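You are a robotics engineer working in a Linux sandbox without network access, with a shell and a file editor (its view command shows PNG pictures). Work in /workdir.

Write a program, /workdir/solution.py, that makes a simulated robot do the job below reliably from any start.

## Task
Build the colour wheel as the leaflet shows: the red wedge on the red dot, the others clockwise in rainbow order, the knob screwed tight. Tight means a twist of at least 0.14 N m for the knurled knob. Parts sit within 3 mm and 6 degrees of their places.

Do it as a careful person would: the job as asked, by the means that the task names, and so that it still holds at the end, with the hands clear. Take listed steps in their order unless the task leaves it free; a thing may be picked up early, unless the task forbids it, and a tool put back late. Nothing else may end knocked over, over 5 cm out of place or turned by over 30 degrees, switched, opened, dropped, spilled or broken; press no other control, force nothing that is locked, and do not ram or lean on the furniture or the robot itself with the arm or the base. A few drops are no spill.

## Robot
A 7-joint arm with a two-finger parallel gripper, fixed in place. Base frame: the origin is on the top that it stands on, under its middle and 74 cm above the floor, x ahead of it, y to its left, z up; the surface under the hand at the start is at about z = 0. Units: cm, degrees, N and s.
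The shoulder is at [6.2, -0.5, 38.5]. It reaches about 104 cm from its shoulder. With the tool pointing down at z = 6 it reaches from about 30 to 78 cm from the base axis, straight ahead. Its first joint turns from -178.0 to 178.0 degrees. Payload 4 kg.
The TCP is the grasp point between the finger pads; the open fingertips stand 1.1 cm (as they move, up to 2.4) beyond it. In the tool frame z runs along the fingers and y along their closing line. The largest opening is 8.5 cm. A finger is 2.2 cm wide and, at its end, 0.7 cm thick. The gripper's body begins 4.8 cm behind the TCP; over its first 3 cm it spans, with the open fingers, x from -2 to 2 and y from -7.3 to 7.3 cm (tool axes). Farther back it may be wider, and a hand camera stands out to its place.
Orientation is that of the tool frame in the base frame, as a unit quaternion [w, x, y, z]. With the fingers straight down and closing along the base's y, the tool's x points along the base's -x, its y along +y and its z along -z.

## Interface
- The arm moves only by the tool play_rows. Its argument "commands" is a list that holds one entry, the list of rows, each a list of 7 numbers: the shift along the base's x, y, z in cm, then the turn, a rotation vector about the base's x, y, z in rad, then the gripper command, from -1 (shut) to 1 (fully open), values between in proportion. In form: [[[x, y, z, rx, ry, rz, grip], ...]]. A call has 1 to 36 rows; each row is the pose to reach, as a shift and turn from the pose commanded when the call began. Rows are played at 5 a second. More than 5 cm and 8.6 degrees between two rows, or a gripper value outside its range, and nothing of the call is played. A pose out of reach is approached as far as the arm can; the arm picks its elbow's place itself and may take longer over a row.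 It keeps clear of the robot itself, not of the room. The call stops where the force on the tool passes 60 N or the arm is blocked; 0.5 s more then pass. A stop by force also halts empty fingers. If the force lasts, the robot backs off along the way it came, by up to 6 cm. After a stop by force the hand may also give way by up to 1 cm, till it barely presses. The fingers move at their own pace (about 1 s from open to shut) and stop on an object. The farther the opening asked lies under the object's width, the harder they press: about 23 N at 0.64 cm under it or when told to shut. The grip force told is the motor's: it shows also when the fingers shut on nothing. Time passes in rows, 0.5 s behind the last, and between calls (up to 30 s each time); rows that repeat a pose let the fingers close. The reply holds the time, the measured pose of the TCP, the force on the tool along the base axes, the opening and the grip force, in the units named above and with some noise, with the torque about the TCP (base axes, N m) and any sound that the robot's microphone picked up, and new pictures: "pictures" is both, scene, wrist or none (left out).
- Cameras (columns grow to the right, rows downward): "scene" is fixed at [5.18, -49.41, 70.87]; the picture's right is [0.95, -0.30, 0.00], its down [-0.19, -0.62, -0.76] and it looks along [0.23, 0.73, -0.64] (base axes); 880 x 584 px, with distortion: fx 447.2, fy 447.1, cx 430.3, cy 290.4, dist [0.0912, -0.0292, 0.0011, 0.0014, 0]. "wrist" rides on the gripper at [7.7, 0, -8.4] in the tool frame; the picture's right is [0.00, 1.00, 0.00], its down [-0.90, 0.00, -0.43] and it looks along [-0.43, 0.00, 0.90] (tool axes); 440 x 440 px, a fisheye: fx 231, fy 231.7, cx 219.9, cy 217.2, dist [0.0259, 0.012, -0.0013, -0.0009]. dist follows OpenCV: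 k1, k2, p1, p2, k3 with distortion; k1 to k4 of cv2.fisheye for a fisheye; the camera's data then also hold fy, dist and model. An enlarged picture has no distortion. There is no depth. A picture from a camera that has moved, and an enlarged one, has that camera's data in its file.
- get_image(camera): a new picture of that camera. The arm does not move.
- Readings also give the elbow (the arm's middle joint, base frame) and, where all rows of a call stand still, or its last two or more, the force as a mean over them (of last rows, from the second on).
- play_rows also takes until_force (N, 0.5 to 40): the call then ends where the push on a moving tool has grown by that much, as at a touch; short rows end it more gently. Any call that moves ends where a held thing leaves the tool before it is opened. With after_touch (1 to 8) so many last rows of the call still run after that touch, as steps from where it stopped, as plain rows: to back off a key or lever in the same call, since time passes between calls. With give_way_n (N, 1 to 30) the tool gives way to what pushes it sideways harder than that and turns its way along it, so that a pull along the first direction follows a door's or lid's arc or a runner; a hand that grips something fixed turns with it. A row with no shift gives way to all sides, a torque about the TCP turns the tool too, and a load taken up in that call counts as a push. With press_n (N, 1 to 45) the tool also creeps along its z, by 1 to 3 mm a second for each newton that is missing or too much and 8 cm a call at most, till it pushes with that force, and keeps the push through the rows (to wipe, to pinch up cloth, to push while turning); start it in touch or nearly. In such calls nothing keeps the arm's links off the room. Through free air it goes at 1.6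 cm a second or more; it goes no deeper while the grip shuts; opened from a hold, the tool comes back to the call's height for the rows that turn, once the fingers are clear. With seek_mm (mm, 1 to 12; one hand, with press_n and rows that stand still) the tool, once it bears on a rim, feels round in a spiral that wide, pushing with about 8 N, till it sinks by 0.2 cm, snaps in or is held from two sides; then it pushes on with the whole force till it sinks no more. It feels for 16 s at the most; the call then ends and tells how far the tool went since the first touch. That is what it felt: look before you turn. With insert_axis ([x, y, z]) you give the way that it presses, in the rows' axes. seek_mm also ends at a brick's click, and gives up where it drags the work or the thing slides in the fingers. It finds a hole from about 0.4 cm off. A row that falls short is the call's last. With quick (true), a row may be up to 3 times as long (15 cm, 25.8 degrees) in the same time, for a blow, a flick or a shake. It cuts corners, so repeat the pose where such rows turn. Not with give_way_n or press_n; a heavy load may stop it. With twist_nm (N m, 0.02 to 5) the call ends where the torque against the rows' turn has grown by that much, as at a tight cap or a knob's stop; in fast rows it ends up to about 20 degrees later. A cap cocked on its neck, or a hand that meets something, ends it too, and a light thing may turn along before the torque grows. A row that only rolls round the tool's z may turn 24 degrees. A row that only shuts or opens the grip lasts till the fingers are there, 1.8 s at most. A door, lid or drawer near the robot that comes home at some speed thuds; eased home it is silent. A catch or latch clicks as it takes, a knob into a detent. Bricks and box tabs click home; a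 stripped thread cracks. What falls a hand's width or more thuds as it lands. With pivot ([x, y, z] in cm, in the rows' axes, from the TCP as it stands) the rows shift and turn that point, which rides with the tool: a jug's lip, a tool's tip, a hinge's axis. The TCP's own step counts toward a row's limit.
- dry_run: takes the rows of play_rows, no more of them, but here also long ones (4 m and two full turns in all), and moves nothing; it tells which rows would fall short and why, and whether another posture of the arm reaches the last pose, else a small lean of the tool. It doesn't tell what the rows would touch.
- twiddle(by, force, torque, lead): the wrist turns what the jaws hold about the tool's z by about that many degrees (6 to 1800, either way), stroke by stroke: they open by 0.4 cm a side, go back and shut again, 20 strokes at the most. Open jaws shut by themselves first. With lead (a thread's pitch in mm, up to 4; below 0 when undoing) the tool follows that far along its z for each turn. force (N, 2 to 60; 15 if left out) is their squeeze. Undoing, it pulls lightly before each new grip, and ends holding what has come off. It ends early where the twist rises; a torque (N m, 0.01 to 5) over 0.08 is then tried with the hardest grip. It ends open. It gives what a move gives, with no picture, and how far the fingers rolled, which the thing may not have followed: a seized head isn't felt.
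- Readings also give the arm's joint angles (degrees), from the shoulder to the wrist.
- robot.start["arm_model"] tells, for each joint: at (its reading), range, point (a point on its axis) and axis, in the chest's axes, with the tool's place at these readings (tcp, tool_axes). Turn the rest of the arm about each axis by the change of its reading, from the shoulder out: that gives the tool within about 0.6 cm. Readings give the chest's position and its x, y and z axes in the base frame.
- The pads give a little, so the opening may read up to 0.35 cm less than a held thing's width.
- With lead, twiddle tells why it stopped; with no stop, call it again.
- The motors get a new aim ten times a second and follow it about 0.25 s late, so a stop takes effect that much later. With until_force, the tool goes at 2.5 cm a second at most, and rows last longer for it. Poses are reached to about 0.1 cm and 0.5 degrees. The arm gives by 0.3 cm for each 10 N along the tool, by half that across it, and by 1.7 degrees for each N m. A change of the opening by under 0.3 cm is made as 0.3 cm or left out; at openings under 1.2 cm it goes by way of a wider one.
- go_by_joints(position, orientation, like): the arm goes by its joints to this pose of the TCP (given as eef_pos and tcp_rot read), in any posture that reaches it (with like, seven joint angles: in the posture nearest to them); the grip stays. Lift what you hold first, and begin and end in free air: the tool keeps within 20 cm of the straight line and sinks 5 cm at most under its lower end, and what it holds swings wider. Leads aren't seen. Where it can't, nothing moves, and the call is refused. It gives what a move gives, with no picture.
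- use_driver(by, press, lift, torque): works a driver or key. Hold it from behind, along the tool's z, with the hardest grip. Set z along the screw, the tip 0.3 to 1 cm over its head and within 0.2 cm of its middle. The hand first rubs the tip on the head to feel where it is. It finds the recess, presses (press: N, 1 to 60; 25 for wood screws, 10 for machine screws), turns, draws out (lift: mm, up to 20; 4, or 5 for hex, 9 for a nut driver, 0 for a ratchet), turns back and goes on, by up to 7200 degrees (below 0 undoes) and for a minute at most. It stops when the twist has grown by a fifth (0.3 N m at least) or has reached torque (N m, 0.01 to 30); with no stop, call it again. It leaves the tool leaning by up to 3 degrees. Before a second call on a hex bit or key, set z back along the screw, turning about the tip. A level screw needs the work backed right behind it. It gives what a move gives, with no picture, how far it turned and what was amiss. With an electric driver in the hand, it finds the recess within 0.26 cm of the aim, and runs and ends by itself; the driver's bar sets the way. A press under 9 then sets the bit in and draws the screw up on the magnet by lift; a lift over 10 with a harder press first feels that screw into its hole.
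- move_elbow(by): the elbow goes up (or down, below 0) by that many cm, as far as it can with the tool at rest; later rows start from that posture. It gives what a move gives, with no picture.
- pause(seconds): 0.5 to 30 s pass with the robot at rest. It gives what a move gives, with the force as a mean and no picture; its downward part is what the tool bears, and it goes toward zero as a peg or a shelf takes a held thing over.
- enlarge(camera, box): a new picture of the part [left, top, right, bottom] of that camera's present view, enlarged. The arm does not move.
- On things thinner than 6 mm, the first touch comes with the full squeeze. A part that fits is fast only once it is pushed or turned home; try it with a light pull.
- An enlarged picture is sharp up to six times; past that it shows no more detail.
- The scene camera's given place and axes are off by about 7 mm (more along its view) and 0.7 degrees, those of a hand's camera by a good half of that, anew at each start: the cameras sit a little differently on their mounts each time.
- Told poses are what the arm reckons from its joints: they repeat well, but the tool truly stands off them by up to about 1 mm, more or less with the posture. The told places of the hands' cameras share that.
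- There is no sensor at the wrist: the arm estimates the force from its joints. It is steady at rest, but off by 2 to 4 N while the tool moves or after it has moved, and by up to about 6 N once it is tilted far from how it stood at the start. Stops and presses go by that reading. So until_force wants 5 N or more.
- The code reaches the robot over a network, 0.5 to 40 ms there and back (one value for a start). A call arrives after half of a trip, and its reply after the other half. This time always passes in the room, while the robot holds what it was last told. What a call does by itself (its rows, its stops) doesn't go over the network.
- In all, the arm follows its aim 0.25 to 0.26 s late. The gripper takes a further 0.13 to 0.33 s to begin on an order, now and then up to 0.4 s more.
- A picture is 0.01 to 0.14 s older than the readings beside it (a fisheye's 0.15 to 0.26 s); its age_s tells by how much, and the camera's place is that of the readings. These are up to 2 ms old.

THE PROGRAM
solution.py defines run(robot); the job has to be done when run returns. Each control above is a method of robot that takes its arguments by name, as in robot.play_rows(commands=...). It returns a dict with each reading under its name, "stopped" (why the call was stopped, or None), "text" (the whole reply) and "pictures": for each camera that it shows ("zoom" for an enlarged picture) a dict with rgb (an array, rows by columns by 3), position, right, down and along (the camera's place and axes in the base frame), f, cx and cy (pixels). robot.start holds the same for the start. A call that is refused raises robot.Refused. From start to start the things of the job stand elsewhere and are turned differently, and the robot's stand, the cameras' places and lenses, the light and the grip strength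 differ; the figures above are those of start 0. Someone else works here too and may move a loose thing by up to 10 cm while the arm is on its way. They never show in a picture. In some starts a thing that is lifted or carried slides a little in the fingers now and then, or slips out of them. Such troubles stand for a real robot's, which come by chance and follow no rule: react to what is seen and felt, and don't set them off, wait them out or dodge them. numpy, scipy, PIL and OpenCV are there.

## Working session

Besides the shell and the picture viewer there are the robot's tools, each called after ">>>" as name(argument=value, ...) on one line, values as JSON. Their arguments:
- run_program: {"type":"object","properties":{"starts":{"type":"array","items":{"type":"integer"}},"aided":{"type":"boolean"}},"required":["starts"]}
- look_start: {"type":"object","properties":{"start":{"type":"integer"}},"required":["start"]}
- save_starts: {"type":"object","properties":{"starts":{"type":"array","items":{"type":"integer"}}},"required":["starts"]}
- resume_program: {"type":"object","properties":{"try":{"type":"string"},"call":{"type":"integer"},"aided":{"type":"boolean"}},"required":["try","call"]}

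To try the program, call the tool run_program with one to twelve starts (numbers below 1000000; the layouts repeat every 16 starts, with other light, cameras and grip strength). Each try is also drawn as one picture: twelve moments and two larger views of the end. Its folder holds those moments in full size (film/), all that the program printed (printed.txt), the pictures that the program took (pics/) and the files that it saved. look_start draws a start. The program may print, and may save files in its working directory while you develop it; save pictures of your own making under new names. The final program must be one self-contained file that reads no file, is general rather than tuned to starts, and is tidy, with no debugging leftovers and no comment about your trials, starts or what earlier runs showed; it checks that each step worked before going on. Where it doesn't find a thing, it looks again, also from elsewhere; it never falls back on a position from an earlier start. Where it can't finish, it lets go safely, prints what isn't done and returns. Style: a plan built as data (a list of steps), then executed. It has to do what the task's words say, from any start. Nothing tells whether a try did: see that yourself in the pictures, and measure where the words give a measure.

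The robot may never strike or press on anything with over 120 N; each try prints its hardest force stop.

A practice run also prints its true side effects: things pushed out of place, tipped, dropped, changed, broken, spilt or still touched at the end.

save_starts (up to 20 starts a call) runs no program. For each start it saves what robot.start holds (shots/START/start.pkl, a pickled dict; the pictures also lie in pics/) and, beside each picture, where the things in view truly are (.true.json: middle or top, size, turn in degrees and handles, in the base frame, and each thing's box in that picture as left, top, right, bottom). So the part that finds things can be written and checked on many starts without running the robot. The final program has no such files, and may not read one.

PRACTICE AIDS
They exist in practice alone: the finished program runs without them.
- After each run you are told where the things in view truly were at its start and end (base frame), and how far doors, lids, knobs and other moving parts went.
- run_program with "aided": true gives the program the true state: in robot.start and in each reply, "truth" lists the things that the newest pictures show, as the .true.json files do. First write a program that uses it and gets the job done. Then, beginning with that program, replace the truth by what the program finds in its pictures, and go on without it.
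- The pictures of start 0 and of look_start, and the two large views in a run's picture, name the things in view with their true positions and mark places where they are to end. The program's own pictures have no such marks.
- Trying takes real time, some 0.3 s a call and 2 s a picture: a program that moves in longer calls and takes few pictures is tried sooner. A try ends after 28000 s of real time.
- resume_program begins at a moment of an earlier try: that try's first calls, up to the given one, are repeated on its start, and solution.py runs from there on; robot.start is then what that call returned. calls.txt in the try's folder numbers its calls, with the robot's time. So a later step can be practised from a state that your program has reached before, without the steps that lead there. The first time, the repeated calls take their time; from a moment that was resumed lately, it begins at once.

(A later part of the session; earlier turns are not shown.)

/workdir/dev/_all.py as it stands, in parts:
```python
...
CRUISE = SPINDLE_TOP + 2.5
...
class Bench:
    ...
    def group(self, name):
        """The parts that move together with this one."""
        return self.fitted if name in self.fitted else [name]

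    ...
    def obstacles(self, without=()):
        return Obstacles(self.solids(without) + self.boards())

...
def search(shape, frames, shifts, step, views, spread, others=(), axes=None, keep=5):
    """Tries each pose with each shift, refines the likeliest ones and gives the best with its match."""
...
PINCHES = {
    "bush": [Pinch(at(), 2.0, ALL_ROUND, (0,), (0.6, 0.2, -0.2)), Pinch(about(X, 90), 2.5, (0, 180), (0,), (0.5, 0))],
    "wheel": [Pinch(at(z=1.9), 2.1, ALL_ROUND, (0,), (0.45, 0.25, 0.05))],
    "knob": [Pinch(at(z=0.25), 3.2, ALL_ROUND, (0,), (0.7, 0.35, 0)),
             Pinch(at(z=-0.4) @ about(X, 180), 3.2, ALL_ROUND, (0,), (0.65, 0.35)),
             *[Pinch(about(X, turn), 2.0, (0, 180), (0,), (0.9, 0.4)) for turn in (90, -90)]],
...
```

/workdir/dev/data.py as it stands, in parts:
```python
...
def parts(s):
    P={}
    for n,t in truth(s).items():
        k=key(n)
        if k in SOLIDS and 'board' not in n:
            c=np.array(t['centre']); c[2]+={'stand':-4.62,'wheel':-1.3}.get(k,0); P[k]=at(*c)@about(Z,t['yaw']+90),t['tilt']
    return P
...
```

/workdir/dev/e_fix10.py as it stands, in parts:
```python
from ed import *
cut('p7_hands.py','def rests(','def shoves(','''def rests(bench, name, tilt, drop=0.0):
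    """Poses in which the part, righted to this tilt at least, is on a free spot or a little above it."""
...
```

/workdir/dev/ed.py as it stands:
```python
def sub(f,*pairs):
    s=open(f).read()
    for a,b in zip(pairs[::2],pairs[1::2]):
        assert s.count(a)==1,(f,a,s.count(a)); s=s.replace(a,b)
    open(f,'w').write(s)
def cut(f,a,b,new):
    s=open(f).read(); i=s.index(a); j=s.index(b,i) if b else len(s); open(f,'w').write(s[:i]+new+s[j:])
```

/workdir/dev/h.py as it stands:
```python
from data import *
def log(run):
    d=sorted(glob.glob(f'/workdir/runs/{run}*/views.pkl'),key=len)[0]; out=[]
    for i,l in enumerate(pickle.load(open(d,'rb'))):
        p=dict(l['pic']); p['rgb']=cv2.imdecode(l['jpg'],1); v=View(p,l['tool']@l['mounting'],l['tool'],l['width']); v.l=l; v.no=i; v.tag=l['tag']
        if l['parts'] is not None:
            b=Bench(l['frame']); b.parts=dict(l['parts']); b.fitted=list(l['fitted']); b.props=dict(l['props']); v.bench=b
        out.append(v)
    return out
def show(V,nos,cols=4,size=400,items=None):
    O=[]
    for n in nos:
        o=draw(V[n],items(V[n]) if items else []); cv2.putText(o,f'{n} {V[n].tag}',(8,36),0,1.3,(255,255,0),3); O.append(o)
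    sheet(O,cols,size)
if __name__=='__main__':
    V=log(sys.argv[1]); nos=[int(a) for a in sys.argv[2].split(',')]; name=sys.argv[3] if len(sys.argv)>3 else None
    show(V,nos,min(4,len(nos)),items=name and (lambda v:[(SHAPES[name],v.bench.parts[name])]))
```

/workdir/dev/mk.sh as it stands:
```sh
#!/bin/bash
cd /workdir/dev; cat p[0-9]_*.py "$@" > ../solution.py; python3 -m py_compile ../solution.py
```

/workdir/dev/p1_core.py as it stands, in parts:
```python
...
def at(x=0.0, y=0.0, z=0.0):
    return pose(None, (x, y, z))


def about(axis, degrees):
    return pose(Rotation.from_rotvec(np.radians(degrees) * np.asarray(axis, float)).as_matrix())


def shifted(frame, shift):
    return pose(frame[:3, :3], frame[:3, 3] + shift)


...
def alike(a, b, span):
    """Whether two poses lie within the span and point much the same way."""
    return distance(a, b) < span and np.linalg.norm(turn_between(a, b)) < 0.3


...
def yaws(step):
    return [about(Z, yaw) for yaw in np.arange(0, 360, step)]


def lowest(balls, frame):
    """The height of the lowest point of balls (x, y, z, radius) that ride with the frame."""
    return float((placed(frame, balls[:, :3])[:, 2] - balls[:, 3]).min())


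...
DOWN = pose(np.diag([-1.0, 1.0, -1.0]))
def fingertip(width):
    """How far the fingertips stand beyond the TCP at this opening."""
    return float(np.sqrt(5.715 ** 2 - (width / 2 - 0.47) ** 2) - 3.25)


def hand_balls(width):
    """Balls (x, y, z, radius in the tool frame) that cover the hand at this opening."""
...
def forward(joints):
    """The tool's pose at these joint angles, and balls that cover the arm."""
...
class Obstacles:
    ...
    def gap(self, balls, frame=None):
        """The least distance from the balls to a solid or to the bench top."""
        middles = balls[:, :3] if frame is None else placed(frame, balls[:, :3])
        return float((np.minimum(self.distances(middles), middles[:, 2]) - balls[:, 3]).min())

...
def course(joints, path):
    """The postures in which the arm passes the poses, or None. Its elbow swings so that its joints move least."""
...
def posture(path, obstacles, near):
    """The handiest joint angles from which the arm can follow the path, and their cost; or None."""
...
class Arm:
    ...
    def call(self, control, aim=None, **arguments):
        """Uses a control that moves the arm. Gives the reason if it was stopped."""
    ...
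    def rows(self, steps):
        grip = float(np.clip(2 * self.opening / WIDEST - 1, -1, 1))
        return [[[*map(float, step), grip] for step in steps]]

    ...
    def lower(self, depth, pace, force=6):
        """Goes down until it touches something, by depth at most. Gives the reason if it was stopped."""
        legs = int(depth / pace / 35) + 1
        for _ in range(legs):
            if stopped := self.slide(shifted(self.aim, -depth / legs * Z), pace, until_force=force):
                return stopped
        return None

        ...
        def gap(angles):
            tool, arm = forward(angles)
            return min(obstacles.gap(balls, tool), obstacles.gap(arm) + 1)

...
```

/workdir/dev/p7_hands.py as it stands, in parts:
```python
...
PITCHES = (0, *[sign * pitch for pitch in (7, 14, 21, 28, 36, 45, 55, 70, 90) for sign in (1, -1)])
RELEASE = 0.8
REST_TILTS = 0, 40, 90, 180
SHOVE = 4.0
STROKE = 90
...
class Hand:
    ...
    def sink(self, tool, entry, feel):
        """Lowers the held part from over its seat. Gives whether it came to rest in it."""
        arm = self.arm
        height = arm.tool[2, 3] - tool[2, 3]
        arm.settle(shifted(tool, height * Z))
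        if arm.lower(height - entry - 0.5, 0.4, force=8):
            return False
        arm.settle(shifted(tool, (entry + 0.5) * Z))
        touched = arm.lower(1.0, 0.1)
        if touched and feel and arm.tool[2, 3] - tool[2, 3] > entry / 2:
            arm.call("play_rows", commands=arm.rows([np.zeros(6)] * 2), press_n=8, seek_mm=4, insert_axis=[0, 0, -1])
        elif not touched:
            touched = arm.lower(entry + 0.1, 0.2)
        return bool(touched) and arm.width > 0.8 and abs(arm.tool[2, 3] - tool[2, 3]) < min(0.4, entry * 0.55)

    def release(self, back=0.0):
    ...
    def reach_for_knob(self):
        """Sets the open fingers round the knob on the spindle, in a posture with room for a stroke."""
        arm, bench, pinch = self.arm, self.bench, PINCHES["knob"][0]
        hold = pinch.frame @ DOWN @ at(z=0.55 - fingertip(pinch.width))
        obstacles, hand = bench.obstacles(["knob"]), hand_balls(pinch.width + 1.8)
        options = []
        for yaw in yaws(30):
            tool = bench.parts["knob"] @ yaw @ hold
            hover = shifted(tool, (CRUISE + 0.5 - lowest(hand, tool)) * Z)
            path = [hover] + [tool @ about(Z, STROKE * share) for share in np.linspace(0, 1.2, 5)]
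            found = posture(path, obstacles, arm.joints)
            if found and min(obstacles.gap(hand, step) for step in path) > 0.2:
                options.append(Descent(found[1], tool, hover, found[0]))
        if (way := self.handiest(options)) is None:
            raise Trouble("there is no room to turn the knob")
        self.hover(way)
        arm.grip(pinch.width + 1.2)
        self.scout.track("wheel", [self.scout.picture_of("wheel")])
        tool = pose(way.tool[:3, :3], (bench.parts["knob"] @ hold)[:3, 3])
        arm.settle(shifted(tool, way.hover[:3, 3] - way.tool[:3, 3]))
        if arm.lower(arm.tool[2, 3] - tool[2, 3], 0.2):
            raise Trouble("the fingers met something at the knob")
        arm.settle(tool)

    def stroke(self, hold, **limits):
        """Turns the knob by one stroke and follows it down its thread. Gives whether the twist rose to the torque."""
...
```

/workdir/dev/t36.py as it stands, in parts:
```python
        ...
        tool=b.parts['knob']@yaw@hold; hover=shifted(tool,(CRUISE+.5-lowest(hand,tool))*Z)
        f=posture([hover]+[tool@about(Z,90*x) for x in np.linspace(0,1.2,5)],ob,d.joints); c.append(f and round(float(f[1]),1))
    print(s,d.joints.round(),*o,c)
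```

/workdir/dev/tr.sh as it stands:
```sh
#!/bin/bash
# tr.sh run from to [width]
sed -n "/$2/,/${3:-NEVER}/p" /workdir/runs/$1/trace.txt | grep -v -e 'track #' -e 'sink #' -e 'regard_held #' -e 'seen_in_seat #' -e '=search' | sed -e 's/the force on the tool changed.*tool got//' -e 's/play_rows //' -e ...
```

```bash
cd /workdir/dev; python3 - <<'E'
import glob,re,numpy as np
R=[]
for f in sorted(glob.glob('/workdir/runs/02[0-8]_start*/trace.txt')):
    L=open(f).read().split('\n'); step=''; 
    for i,l in enumerate(L):
        if 'STEP' in l: step=l
        if '=track' in l: tr=l
        if '=sink' in l and 'put the' in step:
            num=lambda s:[float(x) for x in re.search(r'\[([^\]]*)\]',s).group(1).split()]
            part=re.search(r'put the (\w+)',step).group(1)
            R.append((f.split('/')[3],part,'True' in l,num(l)[2],num(tr)[2]))
for p,z0 in (('knob',5.55),('wedge',5.55),('wheel',0),('bush',0)):
    A=[r for r in R if (r[1]==p or p=='wedge' and r[1] not in('knob','wheel','bush'))]
    a=np.array([(r[3],r[4]-z0,r[3]+r[4]-z0) for r in A if abs(r[3])<.33]); print(p,len(A),len(a),'mean',a.mean(0).round(3),'sd',a.std(0).round(3),'min',a.min(0).round(2),'max',a.max(0).round(2))
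    print('  ',[(r[0][4:],r[1],r[2],r[3],round(r[3]+r[4]-z0,2)) for r in A if not r[2] or abs(r[3])>(.15 if p=='knob' else .25)])
E
cat > t40.py <<'E'
from h import *
V=log('028_start1026'); v=V[112]; b=v.bench; ob=b.obstacles(['knob'])
pinch=PINCHES['knob'][0]; hold=pinch.frame@DOWN@at(z=0.55-fingertip(pinch.width)); hand=hand_balls(5)
for yaw in yaws(30):
    tool=b.parts['knob']@yaw@hold; hover=shifted(tool,(CRUISE+.5-lowest(hand,tool))*Z)
    path=[hover]+[tool@about(Z,90*x) for x in np.linspace(0,1.2,5)]
    f=posture(path,ob,np.array([-50,40,0,105,0,35,-90]))
    if f:
        c=course(f[0],path[1:]); print(round(f[1],1),c[0].round(),c[-1].round(),[round(ob.gap(forward(q)[1]),1) for q in c], alike(hover,v.tool,1))
E
python3 t40.py
```

```text
knob 74 65 mean [ 0.131 -0.004  0.127] sd [0.07  0.092 0.095] min [-0.15 -0.21 -0.13] max [0.26 0.22 0.33]
   [('start1', 'knob', True, 0.17, 0.28), ('start3', 'knob', True, 0.16, 0.2), ('start103', 'knob', True, 0.17, 0.05), ('start105', 'knob', True, 0.17, 0.08), ('start110', 'knob', False, 0.22, 0.12), ('start110', 'knob', True, 0.21, 0.15), ('start111', 'knob', True, 0.16, 0.02), ('start97', 'knob', True, 0.19, 0.23), ('start100', 'knob', False, 0.26, 0.07), ('start100', 'knob', False, 0.23, 0.03), ('start106', 'knob', False, -0.63, -0.58), ('start106', 'knob', False, -0.65, -0.64), ('start106', 'knob', False, -0.59, -0.56), ('start106', 'knob', False, -0.63, -0.62), ('start106', 'knob', False, -0.61, -0.58), ('start106', 'knob', False, -0.63, -0.6), ('start106', 'knob', False, -0.62, -0.58), ('start203', 'knob', False, 0.44, 0.37), ('start203', 'knob', True, 0.21, 0.11), ('start106', 'knob', True, 0.18, 0.14), ('start305', 'knob', True, 0.21, 0.3), ('start310', 'knob', True, 0.18, 0.28), ('start317', 'knob', False, 0.49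, 0.28), ('start317', 'knob', True, 0.22, 0.03), ('start1009', 'knob', True, 0.17, 0.25), ('start1011', 'knob', True, 0.2, 0.19), ('start1012', 'knob', True, 0.16, 0.26), ('start1016', 'knob', True, 0.16, 0.17), ('start1019', 'knob', True, 0.17, 0.06), ('start1025', 'knob', True, 0.21, 0.21), ('start1026', 'knob', True, 0.2, 0.22), ('start1027', 'knob', True, 0.21, 0.15), ('start1032', 'knob', False, 0.24, 0.19), ('start1032', 'knob', False, 0.23, 0.17), ('start1032', 'knob', True, 0.16, 0.1), ('start1035', 'knob', True, 0.18, 0.33)]
wedge 412 408 mean [0.018 0.009 0.027] sd [0.062 0.081 0.077] min [-0.14 -0.21 -0.14] max [0.28 0.2  0.29]
   [('start0', 'orange', False, -0.4, -0.32), ('start5', 'purple', False, 0.7, 0.88), ('start1011', 'teal', False, -0.14, -0.07), ('start1019', 'purple', False, 0.89, 0.77), ('start1033', 'yellow', True, 0.28, 0.23), ('start1038', 'yellow', True, 0.35, 0.36)]
wheel 70 58 mean [-0.034  0.047  0.012] sd [0.033 0.079 0.073] min [-0.11 -0.11 -0.15] max [0.07 0.22 0.15]
   [('start304', 'wheel', False, 3.56, 3.74), ('start307', 'wheel', False, 3.57, 3.53), ('start314', 'wheel', False, 3.54, 3.76), ('start317', 'wheel', False, 2.54, 2.41), ('start1010', 'wheel', False, 2.4, 2.41), ('start1010', 'wheel', False, 2.5, 2.47), ('start1010', 'wheel', False, 2.54, 2.46), ('start1012', 'wheel', False, 3.55, 3.73), ('start1012', 'wheel', False, 2.56, 2.74), ('start1026', 'wheel', False, 2.5, 2.61), ('start1026', 'wheel', False, 3.49, 3.6), ('start1026', 'wheel', False, 2.56, 2.67)]
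bush 69 58 mean [0.02  0.028 0.048] sd [0.045 0.071 0.08 ] min [-0.13 -0.12 -0.07] max [0.1  0.18 0.23]
   [('start2', 'bush', False, 5.02, 5.04), ('start203', 'bush', False, 6.09, 6.22), ('start306', 'bush', False, 2.15, 2.15), ('start1009', 'bush', False, 6.33, 6.35), ('start1010', 'bush', False, 5.1, 4.95), ('start1013', 'bush', False, 6.09, 6.06), ('start1025', 'bush', False, 4.33, 4.37), ('start1026', 'bush', False, 6.25, 6.3), ('start1026', 'bush', False, 6.06, 6.13), ('start1026', 'bush', False, 5.12, 5.16), ('start1027', 'bush', False, 1.38, 1.4)]
2.6 [-54.  40.   0. 104.   0.  36.  55.] [-36.  46.  28. 105. -34.  38. -23.] [4.8, 5.1, 4.4, 3.8, 3.4, 2.1] False
2.9 [-54.  40.   0. 104.   0.  36.  85.] [-36.  46.  28. 105. -34.  38.   7.] [4.8, 5.1, 4.4, 3.8, 3.4, 2.1] False
3.2 [-54.  40.   0. 104.   0.  36. 115.] [-36.  46.  28. 105. -34.  38.  37.] [4.8, 5.1, 4.4, 3.8, 3.4, 2.1] False
3.6 [-54.  40.   0. 104.   0.  36. 145.] [-36.  46.  28. 105. -34.  38.  67.] [4.8, 5.1, 4.4, 3.8, 3.4, 2.1] False
5.6 [-74.  43. -30. 104.  32.  41. 147.] [-54.  43.   0. 105.  -0.  32.  67.] [6.5, 7.8, 7.3, 6.5, 5.8, 5.1] False
9.8 [-90.  56. -60. 104.  58.  57. 155.] [-77.  48. -35. 105.  41.  41.  61.] [6.9, 8.6, 8.6, 8.6, 8.6, 8.4] False
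10.0 [ -90.   56.  -60.  104. -122.  -57.    5.] [ -77.   48.  -35.  105. -139.  -41.  -89.] [6.9, 8.6, 8.6, 8.6, 8.6, 8.4] False
10.0 [ -90.   56.  -60.  104. -122.  -57.   35.] [ -77.   48.  -35.  105. -139.  -41.  -59.] [6.9, 8.6, 8.6, 8.6, 8.6, 8.4] False
1.2 [-54.  40.   0. 104.   0.  36. -65.] [ -36.   46.   28.  105.  -34.   38. -143.] [4.8, 5.1, 4.4, 3.8, 3.4, 2.1] False
1.6 [-54.  40.   0. 104.   0.  36. -35.] [ -36.   46.   28.  105.  -34.   38. -113.] [4.8, 5.1, 4.4, 3.8, 3.4, 2.1] True
1.9 [-54.  40.   0. 104.   0.  36.  -5.] [-36.  46.  28. 105. -34.  38. -83.] [4.8, 5.1, 4.4, 3.8, 3.4, 2.1] False
2.2 [-54.  40.   0. 104.   0.  36.  25.] [-36.  46.  28. 105. -34.  38. -53.] [4.8, 5.1, 4.4, 3.8, 3.4, 2.1] False
```

```bash
cd /workdir/dev; for r in 027_start1010 028_start1026; do echo == $r; ./tr.sh $r 'STEP put the bush' 'STEP put the red' 150 | grep -v -e '=refine' -e examine -e identify| sed -e 's/| p//' -e 's/ q \[.*//' ; done | cut -c1-140
```

```text
== 027_start1010
    61  STEP put the bush on the spindle #27
    85  =choose_grasp bush goals12 z4.3 c3.1+8.8 w2.0 o3.8 pitch28 roll0 tilt28 q[-60.  54. -60. 127.  44.  63. 132.] (4s)
    85  pick #31 bush
    95   =track [16.83 -6.36  1.25] t0.2 y0.2  
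   112  =pick w2.0 
   118  =regard_held [ 32.41 -36.86  12.97] t2.1 y-120.1  
   118  =track [ 32.41 -36.84  -0.15] t0.0 y0.0  
   132   #55 {uf6} -> stopped in row 5:   [ 31.83 -37.58  10.94] F [-2.2, -2.8, -1.6] w 2.0
   132  =sink False short[ 0.01 -0.09  5.1 ] 
   135  =regard_held [ 32.4  -36.85  13.05] t0.1 y-120.2  
   135  =track [ 32.5  -36.86  -0.11] t0.0 y0.0  
   155   #68 {uf6} -> stopped in row 32:   [ 31.86 -37.58   5.92] F [-0.4, -0.5, -0.1] w 2.0
   155  =sink True short[-0.05 -0.07  0.04] 
   162  =seen_in_seat True  
   162  STEP put the wheel on the spindle #72
   168  =choose_grasp wheel goals12 z5.4 c0.7+4.4 w2.1 o3.9 pitch7 roll0 tilt7 q[-34.  32.   0. 121. -14.  29. 111.] 
   168  pick #76 wheel
   176   =track [ 38.82 -15.52   1.14] t0.2 y-175.1  
   192  =pick w2.03 
   194  =regard_held [ 32.35 -36.92  11.81] t0.5 y-179.7  (6s)
   203  =track [ 32.63 -36.96   0.01] t0.0 y0.0  
   206  =regard_held [ 32.45 -36.91  11.79] t0.5 y-179.7  (6s)
   224   #102 {uf6} -> stopped in row 6:   [ 32.47 -37.2   11.88] F [-3.0, -0.2, -1.3] w 2.03
   224  =sink False short[-0.06  0.04  2.4 ] 
   226  =regard_held [ 32.58 -36.98  11.84] t0.2 y179.9  (6s)
   235  =track [ 32.6  -36.98  -0.03] t0.1 y0.0  
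   238  =regard_held [ 32.62 -36.92  11.82] t0.2 y-180.0  (6s)
   256   #118 {uf6} -> stopped in row 7:   [ 32.47 -37.19  11.93] F [-2.6, 0.9, 2.0] w 2.03
   256  =sink False short[-0.02  0.07  2.5 ] 
   258  =regard_held [ 32.64 -36.99  11.84] t0.2 y-179.9  (6s)
   267  =track [ 32.58 -36.97  -0.08] t0.1 y0.0  
   270  =regard_held [ 32.55 -36.97  11.81] t0.2 y-179.8  (6s)
   288   #134 {uf6} -> stopped in row 6:   [ 32.46 -37.21  11.92] F [-2.8, 0.6, 0.3] w 2.03
   288  =sink False short[-0.01  0.04  2.54] 
   291  =regard_held [ 32.51 -36.98  11.79] t0.2 y-179.7  (6s)
   300  =track [ 32.58 -36.97  -0.07] t0.1 y0.0  
   303  =regard_held [ 32.54 -36.98  11.86] t0.2 y-179.6  (6s)
   324   #150 {uf6} -> stopped in row 20:   [ 32.44 -37.23   9.36] F [-1.8, 0.4, 0.7] w 2.03
   324  =sink True short[-0.03  0.03 -0.03] 
   329  =seen_in_seat True  
   329  STEP put the red wedge in its pocket #154
== 028_start1026
    66  STEP put the bush on the spindle #27
    89  =choose_grasp bush goals12 z4.3 c4.1+8.5 w2.0 o3.8 pitch28 roll0 tilt28 q[-61.  53. -60. 126.  43.  63. 132.] (6s)
    89  pick #31 bush
   101   =track [16.92 -6.33  1.27] t0.1 y-1.6  
   119  =pick w1.99 
   124  =regard_held [ 32.59 -36.98  13.14] t3.5 y-119.9  
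   124  =track [ 32.51 -37.02   0.05] t0.0 y0.0  
   138   #54 {uf6} -> stopped in row 9:   [ 31.82 -37.76  12.49] F [-0.7, -0.1, 3.3] w 1.99
   138  =sink False short[0.03 0.02 6.25] 
   140  =regard_held [ 32.51 -37.01  13.06] t0.3 y-120.0  
   140  =track [ 32.51 -36.99   0.07] t0.0 y0.0  
   154   #66 {uf6} -> stopped in row 11:   [ 31.69 -37.89  12.31] F [0.0, 0.1, 0.0] w 1.99
   154  =sink False short[-0.1  -0.14  6.06] 
   156  =regard_held [ 32.54 -37.01  13.04] t0.2 y-120.1  
   156  =track [ 32.5  -36.97   0.04] t0.0 y0.0  
   171   #79 {uf6} -> stopped in row 7:   [ 31.71 -37.82  11.33] F [-2.6, 0.4, 0.3] w 1.99
   171  =sink False short[-0.07 -0.09  5.12] 
   174  =regard_held [ 32.54 -36.99  13.05] t0.2 y-119.9  
   174  =track [ 32.51 -36.94   0.03] t0.0 y0.0  
   194   #92 {uf6} -> stopped in row 31:   [ 31.75 -37.78   6.19] F [1.0, -0.9, 3.2] w 1.99
   194  =sink True short[-0.04 -0.08 -0.01] 
   201  =seen_in_seat True  
   201  STEP put the wheel on the spindle #96
   206  =choose_grasp wheel goals12 z5.6 c0.7+4.6 w2.1 o3.9 pitch7 roll0 tilt7 q[-34.  32.   0. 120. -14.  30. 111.] (4s)
   206  pick #100 wheel
   217   =track [ 38.89 -15.57   1.29] t0.1 y-174.8  
   233  =pick w2.04 
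   235  =regard_held [ 32.46 -36.9   11.79] t0.4 y-179.3  (6s)
   244  =track [ 32.65 -37.01   0.11] t0.0 y0.0  
   247  =regard_held [ 32.48 -36.92  11.82] t0.3 y-179.2  (6s)
   265   #126 {uf6} -> stopped in row 6:   [ 32.48 -37.19  11.95] F [-1.0, 3.2, 2.0] w 2.04
   265  =sink False short[-0.09  0.01  2.5 ] 
   268  =regard_held [ 32.62 -36.96  11.8 ] t0.7 y-178.9  (7s)
   278  =track [ 32.61 -37.01   0.11] t0.1 y0.1  
   281  =regard_held [ 32.65 -36.92  11.85] t0.9 y-179.2  (6s)
   297   #141 {uf6} -> stopped in row 11:   [ 32.5  -37.16  12.93] F [-0.7, 2.8, 1.3] w 2.04
   297  =sink False short[-0.04  0.01  3.49] 
   300  =regard_held [ 32.69 -37.05  11.82] t0.4 y-179.8  (6s)
   309  =track [ 32.59 -37.01   0.11] t0.1 y0.1  
   312  =regard_held [ 32.59 -37.07  11.77] t0.2 y-179.6  (6s)
   330   #157 {uf6} -> stopped in row 7:   [ 32.5  -37.17  12.  ] F [0.3, 2.0, -0.4] w 2.04
   330  =sink False short[-0.   -0.    2.56] 
   333  =regard_held [ 32.57 -37.01  11.8 ] t1.1 y-178.9  (7s)
   343  =track [ 32.62 -37.01   0.11] t0.1 y0.1  
   346  =regard_held [ 32.53 -36.94  11.81] t1.0 y-178.9  (6s)
   362   #172 {uf6} -> stopped in row 11:   [ 32.57 -37.13  13.01] F [0.1, 1.4, 0.4] w 2.04
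   381   #173 {'press_n': 8, 'seek_mm': 4, 'insert_axis': [0, 0, -1]} ->   [ 32.55 -36.96   9.35] F [1.2, 6.5, 9.9] w 1.99
   381   t: 381.2
eef_pos: [32.55, -36.96, 9.35]
tcp_rot: [-0.022, 0.868, 0.495, 0.038]
wrist_force: [1.2, 6.5, 9.9]
mean force: [-0.38, 1.62, 7.13]
wrist_torque: [-0.27, 0.42, -0.03]
grip_width: 1.99
finger_force: 36.0
joint angles: [-60.0, 47.0, -3.8, 102.5, -3.1, 32.8, 119.3]
elbow: [20.9, -26.9, 67.22]
joints allow a turn about the tool's z of: [350.0, -110.0]
the tool went since the first touch: [0.05, 0.17, -0.06]
chest position: [0.02, -0.01, 38.47]
chest axes: [[1.0, 0.0, 0.0001], [0.0, 1.0, -0.0001], [-0.0001, 0.0001, 1.0]]
   381  =sink True short[ 0.02  0.18 -0.1 ] 
   388  =seen_in_seat True  
   388  STEP put the red wedge in its pocket #177
```

```bash
cd /workdir/dev; python3 - <<'E'
from ed import *
sub('p7_hands.py','''        touched = arm.lower(1.0, 0.1)
        if touched and feel and arm.tool[2, 3] - tool[2, 3] > entry / 2:
            arm.call("play_rows", commands=arm.rows([np.zeros(6)] * 2), press_n=8, seek_mm=4, insert_axis=[0, 0, -1])
        elif not touched:
            touched = arm.lower(entry + 0.1, 0.2)
        return bool(touched) and arm.width > 0.8 and abs(arm.tool[2, 3] - tool[2, 3]) < min(0.4, entry * 0.55)
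''','''        touched = arm.lower(1.0, 0.1) or arm.lower(entry + 0.1, 0.2)
        if touched and feel and arm.tool[2, 3] - tool[2, 3] > SEAT_TOLERANCE:
            arm.call("play_rows", commands=arm.rows([np.zeros(6)] * 2), press_n=8, seek_mm=4, insert_axis=[0, 0, -1])
        return bool(touched) and arm.width > 0.8 and abs(arm.tool[2, 3] - tool[2, 3]) <= SEAT_TOLERANCE
''',
'RELEASE = 0.8\n','RELEASE = 0.8\nSEAT_TOLERANCE = 0.34\n',
'np.linspace(0, 1.2, 5)]','np.linspace(0, 2, 7)]',
'''        """Sets the open fingers round the knob on the spindle, in a posture with room for a stroke."""
''','''        """Sets the open fingers round the knob on the spindle.

        The elbow creeps on from stroke to stroke, so the posture leaves room for twice a stroke's swing."""
''')
E
sed -i 's/np.linspace(0,1.2,5)/np.linspace(0,2,7)/; s/c.append(f and round(float(f\[1\]),1))/c.append(f and (round(float(f[1]),1),int(f[0][2])))/; s/print(s,d.joints.round(),\*o,c)/print(s,sorted(filter(None,c))[:4],sum(map(bool,c)))/' t36.py; python3 t36.py
```

```text
[  44.15   48.66   35.7   103.    -41.37   41.34 -112.33] measured 42 46 32 104 -36 40 -112
0 [(0.0, 0), (0.3, 0), (0.3, 0), (0.7, 0)] 12
1 [(3.6, -15), (3.6, -15), (3.7, -15), (4.1, -15)] 11
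2 [(4.0, -30), (4.4, -30), (4.7, -30), (5.0, -30)] 12
3 [(2.7, -15), (3.0, -15), (3.3, -15), (3.7, -15)] 12
4 [(1.3, 0), (1.3, 0), (1.7, 0), (2.0, 0)] 11
5 [(1.7, 0), (2.0, 0), (2.3, 0), (2.7, 0)] 11
6 [(0.1, 0), (0.3, 0), (0.3, 0), (0.7, 0)] 11
7 [(0.1, 0), (0.3, 0), (0.4, 0), (0.6, 0)] 12
8 [(0.1, 0), (0.2, 0), (0.5, 0), (0.5, 0)] 12
9 [(1.0, 0), (1.3, 0), (1.6, 0), (2.0, 0)] 12
10 [(1.5, 0), (1.8, 0), (2.2, 0), (2.5, 0)] 11
11 [(2.3, -15), (2.3, -15), (2.7, -15), (3.0, -15)] 6
12 [(0.2, 0), (0.2, 0), (0.5, 0), (0.8, 0)] 11
13 [(0.2, 0), (0.2, 0), (0.5, 0), (0.6, 0)] 11
14 [(0.2, 0), (0.2, 0), (0.4, 0), (0.6, 0)] 12
15 [(0.2, 0), (0.2, 0), (0.5, 0), (0.5, 0)] 11
```

```bash
cd /workdir/dev; python3 -c "import data"; (OMP_NUM_THREADS=1 timeout 560 python3 t31.py 0 > /tmp/o1 & sleep 2; OMP_NUM_THREADS=1 timeout 560 python3 t31.py 1 > /tmp/o2; wait); cat /tmp/o1 /tmp/o2
```

```text
bush up 0 [FAIL0 s1 [-14.  22.   1.] r30 near5.4 axle53] 0 0 0 0 0 0 0 0 0 0 0 0 0 0 17s
wheel 0 0 0 0 0 0 0 0 0 0 0 0 0 0 0 0 20s
wedge arc 1 1 1 1 1 1 1 1 1 1 1 1 1 1 1 1 188s
wedge side 1 1 [FAIL2ss s2 [ 52. -75.   2.] r88 near0.2 axle43] 1 0 1 1 0 1 1 0 1 1 0 1 1 218s
knob up 0 0 0 0 0 0 0 0 0 0 0 0 0 0 0 0 10s
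bush lying 1 1 0 0 0 0 0 0 0 0 0 0 0 0 0 1 36s
wedge flat 0 0 0 0 0 0 0 1 0 0 0 0 0 0 0 0 25s
wedge heel 1 1 1 1 [FAIL5ssssss s4 [37. 13.  2.] r34 near0.7 axle8] 1 1 1 1 1 1 1 1 1 1 1 263s
wedge on wheel 0 0 0 0 0 0 0 0 0 0 0 0 0 0 0 0 7s
knob lying 0 0 0 0 0 0 0 0 0 0 1 0 0 0 0 0 33s
knob up w 0 0 0 0 0 0 0 0 0 0 0 0 0 0 0 0 5s
```

```bash
cd /workdir/dev; ./mk.sh; mkdir -p old/v29; cp p*.py old/v29/; cd ..; awk 'length>120' solution.py; wc -l solution.py; python3 - <<'E'
import ast,re,collections
s=open('/workdir/solution.py').read(); t=ast.parse(s)
words=collections.Counter(re.findall(r'\w+',s))
names=[n.name for n in ast.walk(t) if isinstance(n,(ast.FunctionDef,ast.ClassDef))]+[x.id for n in t.body if isinstance(n,ast.Assign) for tg in n.targets for x in ast.walk(tg) if isinstance(x,ast.Name)]
print('unused',[n for n in names if words[n]<2])
for f in ast.walk(t):
    if isinstance(f,ast.FunctionDef):
        st={x.id for x in ast.walk(f) if isinstance(x,ast.Name) and isinstance(x.ctx,ast.Store)}|{a.arg for a in f.args.args}; ld={x.id for x in ast.walk(f) if isinstance(x,ast.Name) and isinstance(x.ctx,ast.Load)}
        if st-ld-{'_','self'}: print(f.name,st-ld)
print([l for l in s.split('\n') if re.search(r'open\(|pickle|truth|trial|debug|start \d',l)])
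E
```

```text
1845 solution.py
unused []
[]
```

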